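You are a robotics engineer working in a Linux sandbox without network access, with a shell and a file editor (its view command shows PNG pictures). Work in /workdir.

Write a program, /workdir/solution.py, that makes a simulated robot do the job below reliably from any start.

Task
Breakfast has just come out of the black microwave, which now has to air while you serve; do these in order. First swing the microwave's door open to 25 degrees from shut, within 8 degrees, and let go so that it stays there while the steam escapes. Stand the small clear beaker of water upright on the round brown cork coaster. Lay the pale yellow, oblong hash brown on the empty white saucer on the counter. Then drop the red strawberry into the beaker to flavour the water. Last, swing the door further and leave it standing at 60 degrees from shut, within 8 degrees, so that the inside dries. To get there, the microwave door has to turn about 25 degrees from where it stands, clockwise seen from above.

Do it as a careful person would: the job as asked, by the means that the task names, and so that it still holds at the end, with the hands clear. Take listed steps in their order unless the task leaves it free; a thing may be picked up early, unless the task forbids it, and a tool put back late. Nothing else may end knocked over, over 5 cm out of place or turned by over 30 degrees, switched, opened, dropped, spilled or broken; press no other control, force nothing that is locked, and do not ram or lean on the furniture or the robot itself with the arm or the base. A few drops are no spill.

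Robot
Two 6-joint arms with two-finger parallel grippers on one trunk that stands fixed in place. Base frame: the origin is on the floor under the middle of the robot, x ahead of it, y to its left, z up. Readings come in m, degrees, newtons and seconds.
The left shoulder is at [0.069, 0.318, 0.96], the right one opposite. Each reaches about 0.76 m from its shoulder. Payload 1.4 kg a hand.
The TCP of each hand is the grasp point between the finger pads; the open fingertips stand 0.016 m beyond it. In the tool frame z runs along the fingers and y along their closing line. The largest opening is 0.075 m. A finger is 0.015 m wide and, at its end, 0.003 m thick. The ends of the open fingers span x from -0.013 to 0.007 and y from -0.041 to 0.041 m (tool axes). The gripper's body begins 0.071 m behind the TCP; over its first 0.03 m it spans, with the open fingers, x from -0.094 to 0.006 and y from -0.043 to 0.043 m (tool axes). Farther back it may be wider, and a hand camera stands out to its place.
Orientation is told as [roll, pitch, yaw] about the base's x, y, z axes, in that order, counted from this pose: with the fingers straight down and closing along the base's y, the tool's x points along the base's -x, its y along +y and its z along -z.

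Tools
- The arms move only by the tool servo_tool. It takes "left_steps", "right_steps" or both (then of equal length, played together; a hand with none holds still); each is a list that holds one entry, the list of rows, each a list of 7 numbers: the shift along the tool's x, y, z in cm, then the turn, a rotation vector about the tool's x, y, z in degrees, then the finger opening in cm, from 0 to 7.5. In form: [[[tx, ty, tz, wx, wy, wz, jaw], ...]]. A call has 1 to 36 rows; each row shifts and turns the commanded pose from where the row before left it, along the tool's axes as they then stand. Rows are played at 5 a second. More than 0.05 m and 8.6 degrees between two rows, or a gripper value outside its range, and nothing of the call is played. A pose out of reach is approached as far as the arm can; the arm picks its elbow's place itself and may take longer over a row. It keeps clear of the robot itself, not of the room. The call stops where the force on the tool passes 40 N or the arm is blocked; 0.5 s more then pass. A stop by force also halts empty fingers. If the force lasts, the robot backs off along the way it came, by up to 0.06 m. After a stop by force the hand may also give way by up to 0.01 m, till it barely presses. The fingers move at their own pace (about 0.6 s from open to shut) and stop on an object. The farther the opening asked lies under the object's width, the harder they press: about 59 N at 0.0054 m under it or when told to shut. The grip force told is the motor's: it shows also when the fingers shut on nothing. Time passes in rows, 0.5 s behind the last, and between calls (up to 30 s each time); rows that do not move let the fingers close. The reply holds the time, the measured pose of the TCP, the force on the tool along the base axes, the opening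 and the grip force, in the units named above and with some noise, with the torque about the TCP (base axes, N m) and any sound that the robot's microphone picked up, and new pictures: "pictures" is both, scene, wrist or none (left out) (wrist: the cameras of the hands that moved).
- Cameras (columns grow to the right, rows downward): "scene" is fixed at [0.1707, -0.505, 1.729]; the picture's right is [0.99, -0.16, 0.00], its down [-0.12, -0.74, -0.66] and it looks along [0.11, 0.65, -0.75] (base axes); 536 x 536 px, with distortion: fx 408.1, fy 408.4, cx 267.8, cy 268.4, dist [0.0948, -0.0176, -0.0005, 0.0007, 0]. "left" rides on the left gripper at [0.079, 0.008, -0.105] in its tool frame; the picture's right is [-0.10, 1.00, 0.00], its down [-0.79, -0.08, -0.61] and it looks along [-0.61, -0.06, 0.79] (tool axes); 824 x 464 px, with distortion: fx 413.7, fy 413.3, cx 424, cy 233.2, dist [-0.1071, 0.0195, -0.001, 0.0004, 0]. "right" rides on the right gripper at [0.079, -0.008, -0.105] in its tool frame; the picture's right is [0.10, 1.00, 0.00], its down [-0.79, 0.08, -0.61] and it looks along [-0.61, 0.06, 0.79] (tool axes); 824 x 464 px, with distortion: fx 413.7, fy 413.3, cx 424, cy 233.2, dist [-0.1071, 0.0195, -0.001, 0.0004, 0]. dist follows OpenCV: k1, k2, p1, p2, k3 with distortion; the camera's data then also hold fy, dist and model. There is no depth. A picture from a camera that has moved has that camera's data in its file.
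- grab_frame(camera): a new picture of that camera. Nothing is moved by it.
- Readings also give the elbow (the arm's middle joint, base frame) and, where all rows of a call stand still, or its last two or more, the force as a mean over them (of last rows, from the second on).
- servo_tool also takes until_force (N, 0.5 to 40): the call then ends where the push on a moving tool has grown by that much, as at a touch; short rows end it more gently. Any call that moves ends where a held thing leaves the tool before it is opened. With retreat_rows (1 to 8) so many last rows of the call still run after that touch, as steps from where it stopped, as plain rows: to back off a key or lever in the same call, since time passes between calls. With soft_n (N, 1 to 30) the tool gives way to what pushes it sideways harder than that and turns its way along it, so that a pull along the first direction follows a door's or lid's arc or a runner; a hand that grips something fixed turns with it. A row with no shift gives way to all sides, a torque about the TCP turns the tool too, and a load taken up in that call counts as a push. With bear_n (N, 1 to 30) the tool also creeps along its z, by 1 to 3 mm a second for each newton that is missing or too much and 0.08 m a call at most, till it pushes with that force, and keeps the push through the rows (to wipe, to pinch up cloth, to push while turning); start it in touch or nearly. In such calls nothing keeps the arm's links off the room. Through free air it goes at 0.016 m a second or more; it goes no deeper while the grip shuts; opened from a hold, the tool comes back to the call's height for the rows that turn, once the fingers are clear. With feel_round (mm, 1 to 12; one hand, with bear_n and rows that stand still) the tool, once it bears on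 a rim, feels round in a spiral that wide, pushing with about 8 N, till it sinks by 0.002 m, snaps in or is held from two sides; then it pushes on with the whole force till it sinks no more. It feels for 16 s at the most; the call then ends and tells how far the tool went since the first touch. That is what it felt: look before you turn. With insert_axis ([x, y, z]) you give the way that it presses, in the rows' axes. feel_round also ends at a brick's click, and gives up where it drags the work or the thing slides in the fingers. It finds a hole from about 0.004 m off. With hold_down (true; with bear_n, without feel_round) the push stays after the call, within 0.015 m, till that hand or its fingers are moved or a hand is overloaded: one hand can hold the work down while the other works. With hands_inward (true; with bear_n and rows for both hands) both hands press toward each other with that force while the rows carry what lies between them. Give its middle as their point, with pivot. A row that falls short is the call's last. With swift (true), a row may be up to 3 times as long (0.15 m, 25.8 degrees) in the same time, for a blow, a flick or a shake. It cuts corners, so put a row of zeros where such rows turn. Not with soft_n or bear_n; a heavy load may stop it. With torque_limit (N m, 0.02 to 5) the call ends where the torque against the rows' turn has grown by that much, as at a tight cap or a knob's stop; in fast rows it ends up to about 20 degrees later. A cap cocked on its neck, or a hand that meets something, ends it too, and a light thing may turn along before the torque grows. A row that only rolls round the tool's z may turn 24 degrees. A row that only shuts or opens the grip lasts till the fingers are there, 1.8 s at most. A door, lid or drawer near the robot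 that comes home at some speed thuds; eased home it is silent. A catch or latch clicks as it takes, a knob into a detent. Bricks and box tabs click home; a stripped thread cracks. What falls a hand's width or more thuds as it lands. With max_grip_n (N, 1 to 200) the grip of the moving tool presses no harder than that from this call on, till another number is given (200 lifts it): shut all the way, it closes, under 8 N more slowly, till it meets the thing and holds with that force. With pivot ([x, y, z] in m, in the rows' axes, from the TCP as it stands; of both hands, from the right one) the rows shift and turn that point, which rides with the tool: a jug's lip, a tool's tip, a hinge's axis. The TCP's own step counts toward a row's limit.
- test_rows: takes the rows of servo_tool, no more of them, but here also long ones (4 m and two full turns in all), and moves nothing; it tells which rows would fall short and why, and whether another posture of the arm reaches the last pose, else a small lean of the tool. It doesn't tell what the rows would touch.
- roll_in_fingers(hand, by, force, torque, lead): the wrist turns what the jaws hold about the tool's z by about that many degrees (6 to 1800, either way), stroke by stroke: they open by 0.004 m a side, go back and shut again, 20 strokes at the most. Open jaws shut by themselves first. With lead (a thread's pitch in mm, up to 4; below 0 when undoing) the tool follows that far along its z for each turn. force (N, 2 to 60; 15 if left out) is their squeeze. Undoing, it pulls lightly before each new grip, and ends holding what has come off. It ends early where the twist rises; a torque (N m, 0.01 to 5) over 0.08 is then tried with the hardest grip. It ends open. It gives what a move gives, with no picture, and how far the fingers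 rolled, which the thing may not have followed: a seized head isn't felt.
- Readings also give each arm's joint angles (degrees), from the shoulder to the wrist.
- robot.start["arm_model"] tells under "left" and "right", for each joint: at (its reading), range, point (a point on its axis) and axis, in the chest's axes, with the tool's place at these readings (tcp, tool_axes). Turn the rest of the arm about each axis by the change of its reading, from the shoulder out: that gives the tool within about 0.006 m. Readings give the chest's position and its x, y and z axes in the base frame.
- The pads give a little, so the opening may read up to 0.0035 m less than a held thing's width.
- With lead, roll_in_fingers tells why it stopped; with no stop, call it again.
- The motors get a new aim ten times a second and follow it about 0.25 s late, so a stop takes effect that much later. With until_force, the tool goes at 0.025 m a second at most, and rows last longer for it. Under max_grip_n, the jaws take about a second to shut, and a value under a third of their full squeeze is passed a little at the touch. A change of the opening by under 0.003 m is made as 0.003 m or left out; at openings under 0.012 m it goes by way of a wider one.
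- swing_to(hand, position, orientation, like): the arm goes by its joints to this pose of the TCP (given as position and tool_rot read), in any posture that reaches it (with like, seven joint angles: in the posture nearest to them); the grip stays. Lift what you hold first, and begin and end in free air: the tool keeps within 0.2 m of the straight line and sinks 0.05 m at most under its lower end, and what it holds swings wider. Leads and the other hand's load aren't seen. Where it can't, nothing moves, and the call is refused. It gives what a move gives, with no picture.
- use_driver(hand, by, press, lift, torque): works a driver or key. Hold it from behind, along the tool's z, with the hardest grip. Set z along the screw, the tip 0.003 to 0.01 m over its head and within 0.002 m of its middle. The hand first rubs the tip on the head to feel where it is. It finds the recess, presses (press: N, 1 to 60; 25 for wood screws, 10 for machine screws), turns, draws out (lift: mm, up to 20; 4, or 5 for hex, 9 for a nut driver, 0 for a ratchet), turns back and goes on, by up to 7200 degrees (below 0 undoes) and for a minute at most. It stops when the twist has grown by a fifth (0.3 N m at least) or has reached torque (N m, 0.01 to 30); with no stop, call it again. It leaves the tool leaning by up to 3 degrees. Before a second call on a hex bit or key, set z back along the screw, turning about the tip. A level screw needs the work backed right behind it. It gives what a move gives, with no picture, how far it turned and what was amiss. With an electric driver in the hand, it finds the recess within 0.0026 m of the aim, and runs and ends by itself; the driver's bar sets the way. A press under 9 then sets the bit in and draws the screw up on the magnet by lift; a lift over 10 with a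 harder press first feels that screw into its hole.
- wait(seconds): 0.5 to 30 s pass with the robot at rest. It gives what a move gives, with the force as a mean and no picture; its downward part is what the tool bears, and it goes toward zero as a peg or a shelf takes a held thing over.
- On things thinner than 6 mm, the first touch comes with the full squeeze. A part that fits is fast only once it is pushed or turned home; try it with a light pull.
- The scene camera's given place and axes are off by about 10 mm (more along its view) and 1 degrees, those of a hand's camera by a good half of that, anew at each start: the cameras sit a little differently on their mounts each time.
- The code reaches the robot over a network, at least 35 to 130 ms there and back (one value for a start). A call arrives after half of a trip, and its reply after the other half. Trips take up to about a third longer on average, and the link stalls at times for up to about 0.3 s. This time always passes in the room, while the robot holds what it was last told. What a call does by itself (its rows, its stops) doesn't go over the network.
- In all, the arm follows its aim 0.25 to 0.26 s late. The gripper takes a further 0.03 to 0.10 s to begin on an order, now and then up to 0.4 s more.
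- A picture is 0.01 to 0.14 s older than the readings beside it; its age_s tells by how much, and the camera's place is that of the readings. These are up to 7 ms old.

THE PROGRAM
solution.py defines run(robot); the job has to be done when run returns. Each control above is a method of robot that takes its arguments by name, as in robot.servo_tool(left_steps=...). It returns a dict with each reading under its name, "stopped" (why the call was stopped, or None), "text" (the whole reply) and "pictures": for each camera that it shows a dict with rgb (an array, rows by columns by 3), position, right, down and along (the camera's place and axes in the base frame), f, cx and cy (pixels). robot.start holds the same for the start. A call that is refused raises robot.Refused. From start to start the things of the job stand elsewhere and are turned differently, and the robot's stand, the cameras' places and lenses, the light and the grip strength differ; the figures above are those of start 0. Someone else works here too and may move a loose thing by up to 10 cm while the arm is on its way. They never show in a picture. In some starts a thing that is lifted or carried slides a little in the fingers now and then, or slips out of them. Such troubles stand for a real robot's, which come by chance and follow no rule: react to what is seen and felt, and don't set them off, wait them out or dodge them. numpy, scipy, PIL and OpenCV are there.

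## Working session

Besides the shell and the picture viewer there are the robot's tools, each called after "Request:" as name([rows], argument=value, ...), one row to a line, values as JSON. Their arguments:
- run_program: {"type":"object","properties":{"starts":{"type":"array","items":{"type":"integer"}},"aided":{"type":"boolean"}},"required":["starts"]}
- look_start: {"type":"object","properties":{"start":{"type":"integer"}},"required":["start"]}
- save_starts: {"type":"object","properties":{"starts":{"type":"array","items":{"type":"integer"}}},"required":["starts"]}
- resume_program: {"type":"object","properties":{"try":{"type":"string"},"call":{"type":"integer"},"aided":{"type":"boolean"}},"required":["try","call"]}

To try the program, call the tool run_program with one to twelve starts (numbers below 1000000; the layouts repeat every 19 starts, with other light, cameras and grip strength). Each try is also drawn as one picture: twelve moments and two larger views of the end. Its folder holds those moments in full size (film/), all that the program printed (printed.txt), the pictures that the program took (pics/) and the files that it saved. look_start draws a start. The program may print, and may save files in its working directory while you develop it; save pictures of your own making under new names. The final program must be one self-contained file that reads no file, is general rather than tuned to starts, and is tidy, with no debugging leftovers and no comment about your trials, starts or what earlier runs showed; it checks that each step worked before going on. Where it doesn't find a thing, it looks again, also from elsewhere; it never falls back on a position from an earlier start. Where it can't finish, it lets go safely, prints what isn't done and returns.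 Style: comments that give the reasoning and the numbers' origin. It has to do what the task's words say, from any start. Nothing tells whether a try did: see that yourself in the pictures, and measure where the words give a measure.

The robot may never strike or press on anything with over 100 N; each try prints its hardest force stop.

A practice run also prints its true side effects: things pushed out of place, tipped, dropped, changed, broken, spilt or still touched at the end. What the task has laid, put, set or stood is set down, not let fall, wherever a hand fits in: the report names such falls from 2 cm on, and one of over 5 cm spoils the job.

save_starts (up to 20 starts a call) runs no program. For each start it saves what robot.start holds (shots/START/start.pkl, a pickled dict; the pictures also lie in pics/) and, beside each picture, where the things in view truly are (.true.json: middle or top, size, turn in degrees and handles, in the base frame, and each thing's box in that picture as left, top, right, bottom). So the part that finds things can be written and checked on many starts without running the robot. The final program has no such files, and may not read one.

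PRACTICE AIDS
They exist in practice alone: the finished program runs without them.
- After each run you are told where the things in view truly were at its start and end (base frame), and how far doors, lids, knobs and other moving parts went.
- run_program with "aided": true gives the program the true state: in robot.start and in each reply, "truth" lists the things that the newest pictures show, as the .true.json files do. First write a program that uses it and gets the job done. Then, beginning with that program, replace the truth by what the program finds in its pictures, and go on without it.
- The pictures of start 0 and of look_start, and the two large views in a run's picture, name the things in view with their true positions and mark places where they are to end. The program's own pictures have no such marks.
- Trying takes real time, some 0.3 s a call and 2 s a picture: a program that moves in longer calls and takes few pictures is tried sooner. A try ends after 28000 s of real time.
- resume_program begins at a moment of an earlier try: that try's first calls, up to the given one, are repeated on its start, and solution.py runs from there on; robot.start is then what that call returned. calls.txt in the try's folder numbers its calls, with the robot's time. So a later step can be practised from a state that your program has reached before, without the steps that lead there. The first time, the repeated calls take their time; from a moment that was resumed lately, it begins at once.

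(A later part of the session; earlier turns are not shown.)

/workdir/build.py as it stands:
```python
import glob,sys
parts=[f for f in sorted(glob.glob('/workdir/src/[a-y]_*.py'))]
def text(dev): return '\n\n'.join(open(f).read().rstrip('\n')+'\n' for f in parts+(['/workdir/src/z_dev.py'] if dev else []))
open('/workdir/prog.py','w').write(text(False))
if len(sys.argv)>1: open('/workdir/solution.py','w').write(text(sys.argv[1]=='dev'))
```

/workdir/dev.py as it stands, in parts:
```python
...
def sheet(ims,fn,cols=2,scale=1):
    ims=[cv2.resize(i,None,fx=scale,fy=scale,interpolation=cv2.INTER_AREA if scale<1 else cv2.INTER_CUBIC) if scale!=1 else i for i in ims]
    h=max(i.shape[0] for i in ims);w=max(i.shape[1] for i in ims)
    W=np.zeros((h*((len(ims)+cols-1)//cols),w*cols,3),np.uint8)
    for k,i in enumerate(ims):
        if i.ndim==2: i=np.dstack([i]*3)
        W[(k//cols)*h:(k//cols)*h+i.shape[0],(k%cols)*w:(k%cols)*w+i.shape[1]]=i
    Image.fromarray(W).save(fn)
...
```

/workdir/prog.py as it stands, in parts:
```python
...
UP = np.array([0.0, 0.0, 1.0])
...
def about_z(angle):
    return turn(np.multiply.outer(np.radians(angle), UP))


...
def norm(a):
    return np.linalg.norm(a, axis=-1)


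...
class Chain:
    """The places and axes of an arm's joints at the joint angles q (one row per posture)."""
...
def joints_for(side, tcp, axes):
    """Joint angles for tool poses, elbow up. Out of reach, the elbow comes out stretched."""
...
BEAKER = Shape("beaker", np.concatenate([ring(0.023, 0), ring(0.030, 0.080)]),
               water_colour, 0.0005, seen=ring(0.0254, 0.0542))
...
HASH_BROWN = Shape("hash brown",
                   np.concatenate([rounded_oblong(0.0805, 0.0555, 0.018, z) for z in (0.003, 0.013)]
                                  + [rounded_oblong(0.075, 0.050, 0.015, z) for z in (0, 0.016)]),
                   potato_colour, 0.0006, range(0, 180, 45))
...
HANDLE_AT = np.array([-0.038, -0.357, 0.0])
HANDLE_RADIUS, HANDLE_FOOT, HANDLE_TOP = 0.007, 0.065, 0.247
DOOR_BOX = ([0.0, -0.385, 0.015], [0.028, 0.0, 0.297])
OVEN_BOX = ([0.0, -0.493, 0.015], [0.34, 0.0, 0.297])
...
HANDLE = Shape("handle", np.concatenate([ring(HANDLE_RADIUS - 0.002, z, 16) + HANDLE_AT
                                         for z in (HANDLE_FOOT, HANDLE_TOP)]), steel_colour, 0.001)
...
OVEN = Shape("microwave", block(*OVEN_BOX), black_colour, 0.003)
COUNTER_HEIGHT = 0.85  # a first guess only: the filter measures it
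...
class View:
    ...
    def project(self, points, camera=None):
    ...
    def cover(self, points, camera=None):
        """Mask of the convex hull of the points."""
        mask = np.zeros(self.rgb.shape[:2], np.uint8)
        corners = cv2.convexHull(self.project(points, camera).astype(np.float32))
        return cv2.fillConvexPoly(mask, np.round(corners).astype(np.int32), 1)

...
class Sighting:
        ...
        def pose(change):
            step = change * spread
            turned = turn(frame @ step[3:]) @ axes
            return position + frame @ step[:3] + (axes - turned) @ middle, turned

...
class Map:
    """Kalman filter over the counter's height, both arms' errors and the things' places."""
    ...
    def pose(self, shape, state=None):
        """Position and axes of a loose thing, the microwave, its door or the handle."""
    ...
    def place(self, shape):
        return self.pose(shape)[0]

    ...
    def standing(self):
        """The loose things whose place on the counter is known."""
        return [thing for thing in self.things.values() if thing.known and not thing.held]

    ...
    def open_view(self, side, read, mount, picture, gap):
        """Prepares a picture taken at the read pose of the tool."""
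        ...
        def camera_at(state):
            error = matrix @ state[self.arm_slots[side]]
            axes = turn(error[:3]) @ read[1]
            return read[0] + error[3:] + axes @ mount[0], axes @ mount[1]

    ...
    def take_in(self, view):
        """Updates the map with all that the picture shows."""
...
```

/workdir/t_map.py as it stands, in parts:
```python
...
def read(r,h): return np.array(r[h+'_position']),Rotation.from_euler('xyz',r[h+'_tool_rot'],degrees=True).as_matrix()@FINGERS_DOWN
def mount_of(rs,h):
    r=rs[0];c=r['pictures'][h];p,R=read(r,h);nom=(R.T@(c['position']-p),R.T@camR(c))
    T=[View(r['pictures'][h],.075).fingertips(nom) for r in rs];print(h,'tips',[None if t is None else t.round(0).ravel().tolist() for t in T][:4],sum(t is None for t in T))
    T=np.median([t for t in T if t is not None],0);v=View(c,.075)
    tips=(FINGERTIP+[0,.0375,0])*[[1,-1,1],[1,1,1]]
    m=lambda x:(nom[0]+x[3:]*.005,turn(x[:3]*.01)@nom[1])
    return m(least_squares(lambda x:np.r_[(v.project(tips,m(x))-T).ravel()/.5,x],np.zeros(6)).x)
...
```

```bash
cd /workdir
cat > src/d_room.py <<'EOF'
# ---------------------------------------------------------------------------- obstacles

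class Clutter:
    """The unknown things on the counter: a block from which each picture carves what it
    shows to be empty, namely the whole line of sight to every pixel of bare counter."""
    STEP = 0.005
    CORNER = np.array([0.33, -0.40, 0.0])  # z counts from the counter
    SIZE = (90, 146, 56)  # up to x = 0.78, to the microwave's side, and 0.28 high

    def __init__(self, world):
        self.world = world
        self.heights = np.full(self.SIZE[:2], self.SIZE[2])  # in steps
        self.field = None

    def carve(self, view):
        world = self.world
        light, red, blue = view.channels
        shade = np.clip(light, -0.9, 0.15)
        bare = (light > -1.1) & (abs(red + 0.13 * shade) < 0.09) & (abs(blue - 0.17 * shade) < 0.09)
        # The erosion removes speckles, and leaves room for the error of the camera's place.
        bare = cv2.erode(bare.astype(np.uint8), np.ones((5, 5))) * view.free
        # The line of sight to a known thing is empty as far as that thing.
        empty_to = np.where(bare, 9.0, 0.0).astype(np.float32)
        cells = np.argwhere(np.arange(self.SIZE[2]) < self.heights[..., None])
        points = self.CORNER + (cells + 0.5) * self.STEP + world.level * UP
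        empty = np.zeros(len(cells), bool)
        for thing in world.standing():
            corners = world.points(thing.shape)
            if thing.fresh and view.depth(corners).min() > 0.03:
                empty_to = np.maximum(empty_to, view.cover(corners) * view.free
                                      * np.float32(np.median(view.depth(corners))))
            foot = cv2.convexHull(corners[:, :2].astype(np.float32))
            low = np.flatnonzero((cells[:, 2] == 0) & (norm((points - corners.mean(axis=0))[:, :2]) < 0.08))
            empty[low] |= np.array([cv2.pointPolygonTest(foot, tuple(point), True) > -0.006
                                    for point in points[low, :2]], bool)
        column, row = np.round(view.project(points)).astype(int).T
        depth = view.depth(points)
        inside = (column >= 0) & (column < view.size[0]) & (row >= 0) & (row < view.size[1]) & (depth > 0.03)
        empty[inside] |= depth[inside] < empty_to[row[inside], column[inside]]
        # Things stand on the counter, so a column ends at its lowest empty cell.
        np.minimum.at(self.heights, tuple(cells[empty, :2].T), cells[empty, 2])
        self.field = None

    def distance(self, points):
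        if self.field is None:
            heights = ndimage.grey_opening(self.heights, 3)  # no thing is thinner than 3 steps
            solid = np.arange(self.SIZE[2]) < heights[..., None]
            self.field = (ndimage.distance_transform_edt(~solid) - 0.5) * self.STEP
        cells = (points - self.CORNER - self.world.level * UP) / self.STEP - 0.5
        within = np.clip(cells, 0, np.array(self.SIZE) - 1)
        inner = ndimage.map_coordinates(self.field, np.moveaxis(within, -1, 0), order=1)
        return np.where(inner > 0, np.hypot(inner, norm(cells - within) * self.STEP),
                        inner + norm(cells - within) * self.STEP)


def box_distance(points, low, high):
    beyond = np.maximum(np.subtract(low, points), np.subtract(points, high))
    return norm(np.maximum(beyond, 0)) + np.minimum(beyond.max(axis=-1), 0)


def post_distance(points, foot, radius, height):
    """Distance to an upright cylinder."""
    offset = points - foot
    return box_distance(np.stack([norm(offset[..., :2]), offset[..., 2]], axis=-1),
                        [-1, 0], [radius, height])


# The kitchen in the microwave's axes (low and high corner), measured in the scene pictures.
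FURNITURE = (
    OVEN_BOX,
    ([-0.023, -0.462, 0.14], [0.0, -0.42, 0.184]),  # the microwave's dial
    ([0.05, -2.0, 0.37], [1.0, 1.0, 2.0]),  # wall cabinet
    ([-0.08, -2.0, 0.26], [1.0, -1.15, 2.0]),  # shelf in the right corner
    ([-0.14, 0.0, 0.0], [1.0, 1.0, 0.16]),  # what stands left of the microwave
    ([-2.0, 0.12, -1.0], [1.0, 1.0, 2.0]),  # left wall
    ([-2.0, -0.6, -1.0], [-0.60, 1.0, 0.36]),  # stove and kettle behind the left arm
)
COUNTER_BOX = ([-0.185, -2.0, -1.0], [1.0, 1.0, 0.0])
# The robot's own stand (base frame): the plate under the arms and the camera mast.
ROBOT_STAND = (([-0.3, -0.5, 0.0], [0.13, 0.5, 0.9]), ([-0.03, -0.03, 0.0], [0.03, 0.03, 2.0]))

# The hand as spheres (x, y, z, radius) in tool axes, from the given sizes and from pictures.
# A finger's sections: z, far edge x (the near edge is at 0.007) and thickness.
FINGER_SECTIONS = ((0.0145, -0.005, 0.003), (0.007, -0.011, 0.005), (-0.003, -0.020, 0.007),
                   (-0.018, -0.030, 0.011), (-0.033, -0.039, 0.017), (-0.048, -0.052, 0.022))
FINGER_SPHERES = np.array([[x, thick / 2, z, thick / 2] for z, far, thick in FINGER_SECTIONS
                           for x in (0.007 - thick / 2, far + thick / 2)]
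                          + [[-0.005, 0.012, -0.064, 0.012], [-0.08, 0.006, -0.062, 0.008]])
BODY_SPHERES = np.array([[x, y, -0.082, 0.022] for x in (-0.075, -0.044, -0.013) for y in (-0.024, 0.024)]
                        + [[-0.088, y, z, 0.01] for y in (-0.037, 0.037) for z in (-0.069, -0.095)]
                        + [[-0.044, 0, -0.125, 0.036], [-0.044, 0, -0.166, 0.036],  # wrist motors
                           [0.02, 0, -0.12, 0.022], [0.055, 0, -0.12, 0.022], [0.091, 0, -0.118, 0.029]])


def arm_spheres(side, position, axes, gap, load=np.zeros((0, 4))):
    """Centres (one row of them per pose) and radii of the load, the hand and the arm."""
    finger = FINGER_SPHERES + [0, gap / 2, 0, 0]
    tool = np.concatenate([load, finger, finger * [1, -1, 1, 1], BODY_SPHERES])
    chain = Chain(side, joints_for(side, position, axes))
    links = [(chain.wrist - 0.06 * chain.flap, 0.04), (chain.knuckle, 0.04)]
    links += [(chain.knuckle + share * (chain.bend - chain.knuckle), 0.036) for share in (0.2, 0.4, 0.6, 0.8)]
    links += [(chain.elbow + share * (chain.shoulder - chain.elbow), 0.045) for share in (0, 0.25, 0.5, 0.75, 1)]
    centres = np.concatenate([position[:, None] + tool[:, :3] @ np.swapaxes(axes, 1, 2),
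                              np.stack([centre for centre, _ in links], axis=1)], axis=1)
    return centres, np.concatenate([tool[:, 3], [radius for _, radius in links]])


def load_spheres(shape, position, axes):
    """A held thing at this pose in the tool, as small spheres on its surface."""
    points = shape.points[::max(len(shape.points) // 24, 1)] @ axes.T + position
    if shape is BEAKER:  # its points are two rings, so the wall between them is added
        points = np.concatenate([points, (points[:12] + points[12:]) / 2])
    return np.concatenate([points, np.full((len(points), 1), 0.001)], axis=1)


class Room:
    """Answers how far an arm is from everything that it must not touch."""
    # Before the microwave is found, it is taken to stand as near as the arms have room for.
    NEAREST_OVEN = (np.array([0.42, 0.80, COUNTER_HEIGHT]), np.eye(3))

    def __init__(self, world):
        self.world = world
        self.clutter = None

    def distance(self, points, without, door_angles):
        world = self.world
        hinge, axes = world.pose(OVEN) if world.oven.known else self.NEAREST_OVEN
        local = (points - hinge) @ axes
        parts = [box_distance(local, *box) for box in FURNITURE]
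        on_door = local @ about_z(-door_angles)
        parts.append(box_distance(on_door, *DOOR_BOX))
        if HANDLE not in without:
            parts.append(post_distance(on_door, HANDLE_AT + HANDLE_FOOT * UP, HANDLE_RADIUS,
                                       HANDLE_TOP - HANDLE_FOOT))
        for thing in world.standing():
            if thing.shape not in without:
                position, turned = world.pose(thing.shape)
                corners = thing.shape.points
                parts.append(box_distance((points - position) @ turned, corners.min(axis=0), corners.max(axis=0))
                             if thing.shape is HASH_BROWN
                             else post_distance(points, position, thing.shape.radius, thing.shape.height))
        if self.clutter:
            parts.append(self.clutter.distance(points))
        return np.min(parts, axis=0), box_distance(local, *COUNTER_BOX)

    def clearance(self, hand, position, axes, gap=None, load=None, without=(), door_angles=None):
        """The least distance for each tool pose.

        The fingers and their load are meant to come close to the counter, so for them it
        counts as 0.015 farther away than it is, as long as they are above it.
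        """
        load = hand.load_spheres() if load is None else load
        centres, radii = arm_spheres(hand.side, position, axes, hand.gap if gap is None else gap, load)
        door_angles = self.world.door_angle if door_angles is None else door_angles
        others, counter = self.distance(centres, without, door_angles)
        counter = counter - radii
        gripping = len(load) + 2 * len(FINGER_SPHERES)
        counter[:, :gripping] += 0.015 * (counter[:, :gripping] > -0.004)
        parts = [others - radii, counter]
        # The robot itself: its stand, the other arm, and the hand against its own upper arm.
        parts += [box_distance(centres[:, :-2], *box) - radii[:-2] for box in ROBOT_STAND]
        other_centres, other_radii = hand.other.spheres()
        thick = other_radii > 0.01
        parts += [norm(centres - centre) - radii - radius - 0.02
                  for centre, radius in zip(other_centres[0, thick], other_radii[thick])]
        parts += [norm(centres[:, :-11] - centres[:, link, None]) - radii[:-11] - radii[link]
                  for link in (-1, -2, -3, -4)]
        return np.min([part.min(axis=1) for part in parts], axis=0)
EOF
python build.py; cat > t_cl.py <<'EOF'
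from t_map import *
out=[];ims=[]
for run in ['002_start2','003_start10','003_start0','003_start7','003_start13']:
    L=pickle.load(open(f'runs/{run}/log.pkl','rb'));T=L[0][2]['truth']
    looks=[(c[0],r) for t,c,r in L if t=='look']
    mt={h:mount_of([r for k,r in looks if k==h],h) for h in('left','right')}
    m=Map();views=[];cl=Clutter(m)
    sel=(0,10,1,2,11,12,13) if run!='002_start2' else range(len(looks))
    for i in sel:
        h,r=looks[i];v=m.open_view(1 if h=='left' else -1,read(r,h),mt[h],r['pictures'][h],r[h+'_finger_gap']);m.take_in(v);views.append(v)
    st=m.state.copy()
    for s in (1,-1): st[m.arm_slots[s][-6:]]=0
    t0=time.time()
    for v in views:
        v.camera=v.camera_at(st);cl.carve(v)
    print(time.time()-t0)
    H=ndimage.grey_opening(cl.heights,3)
    im=cv2.applyColorMap(np.clip(H*255/40,0,255).astype('uint8'),cv2.COLORMAP_JET)[...,::-1].copy();im[H==0]=255;im=cv2.resize(im,None,fx=4,fy=4,interpolation=cv2.INTER_NEAREST)
    px=lambda p:(int((p[1]+.4)*800),int((p[0]-.33)*800))
    for t in T:
        if 'size' in t and 'micro' not in t['name']:
            if t['name'] in('serving board','board rack','hash brown'):
                c=np.array(t['centre']);B=np.array([[1,1,0],[1,-1,0],[-1,-1,0],[-1,1,0]])*np.array(t['size'])/2@about_z(t['yaw']).T+c
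                cv2.polylines(im,[np.array([px(b) for b in B])],True,(0,0,0))
            else: cv2.circle(im,px(t['centre']),int(t['size'][0]*400),(0,0,0))
    out.append(im)
    if run=='003_start10':
        v=views[2];light,red,blue=v.channels;shade=np.clip(light,-.9,.15)
        bare=(light>-1.1)&(abs(red+.13*shade)<.09)&(abs(blue-.17*shade)<.09);I=v.picture['rgb'].copy();I[bare,1]=255;ims.append(cv2.resize(I,(584,329)))
sheet(out+ims,'v/a.png',2)
EOF
python t_cl.py | grep -v tips
```

```text
0.41283106803894043
0.328704833984375
0.31828784942626953
0.3229408264160156
0.28641366958618164
```

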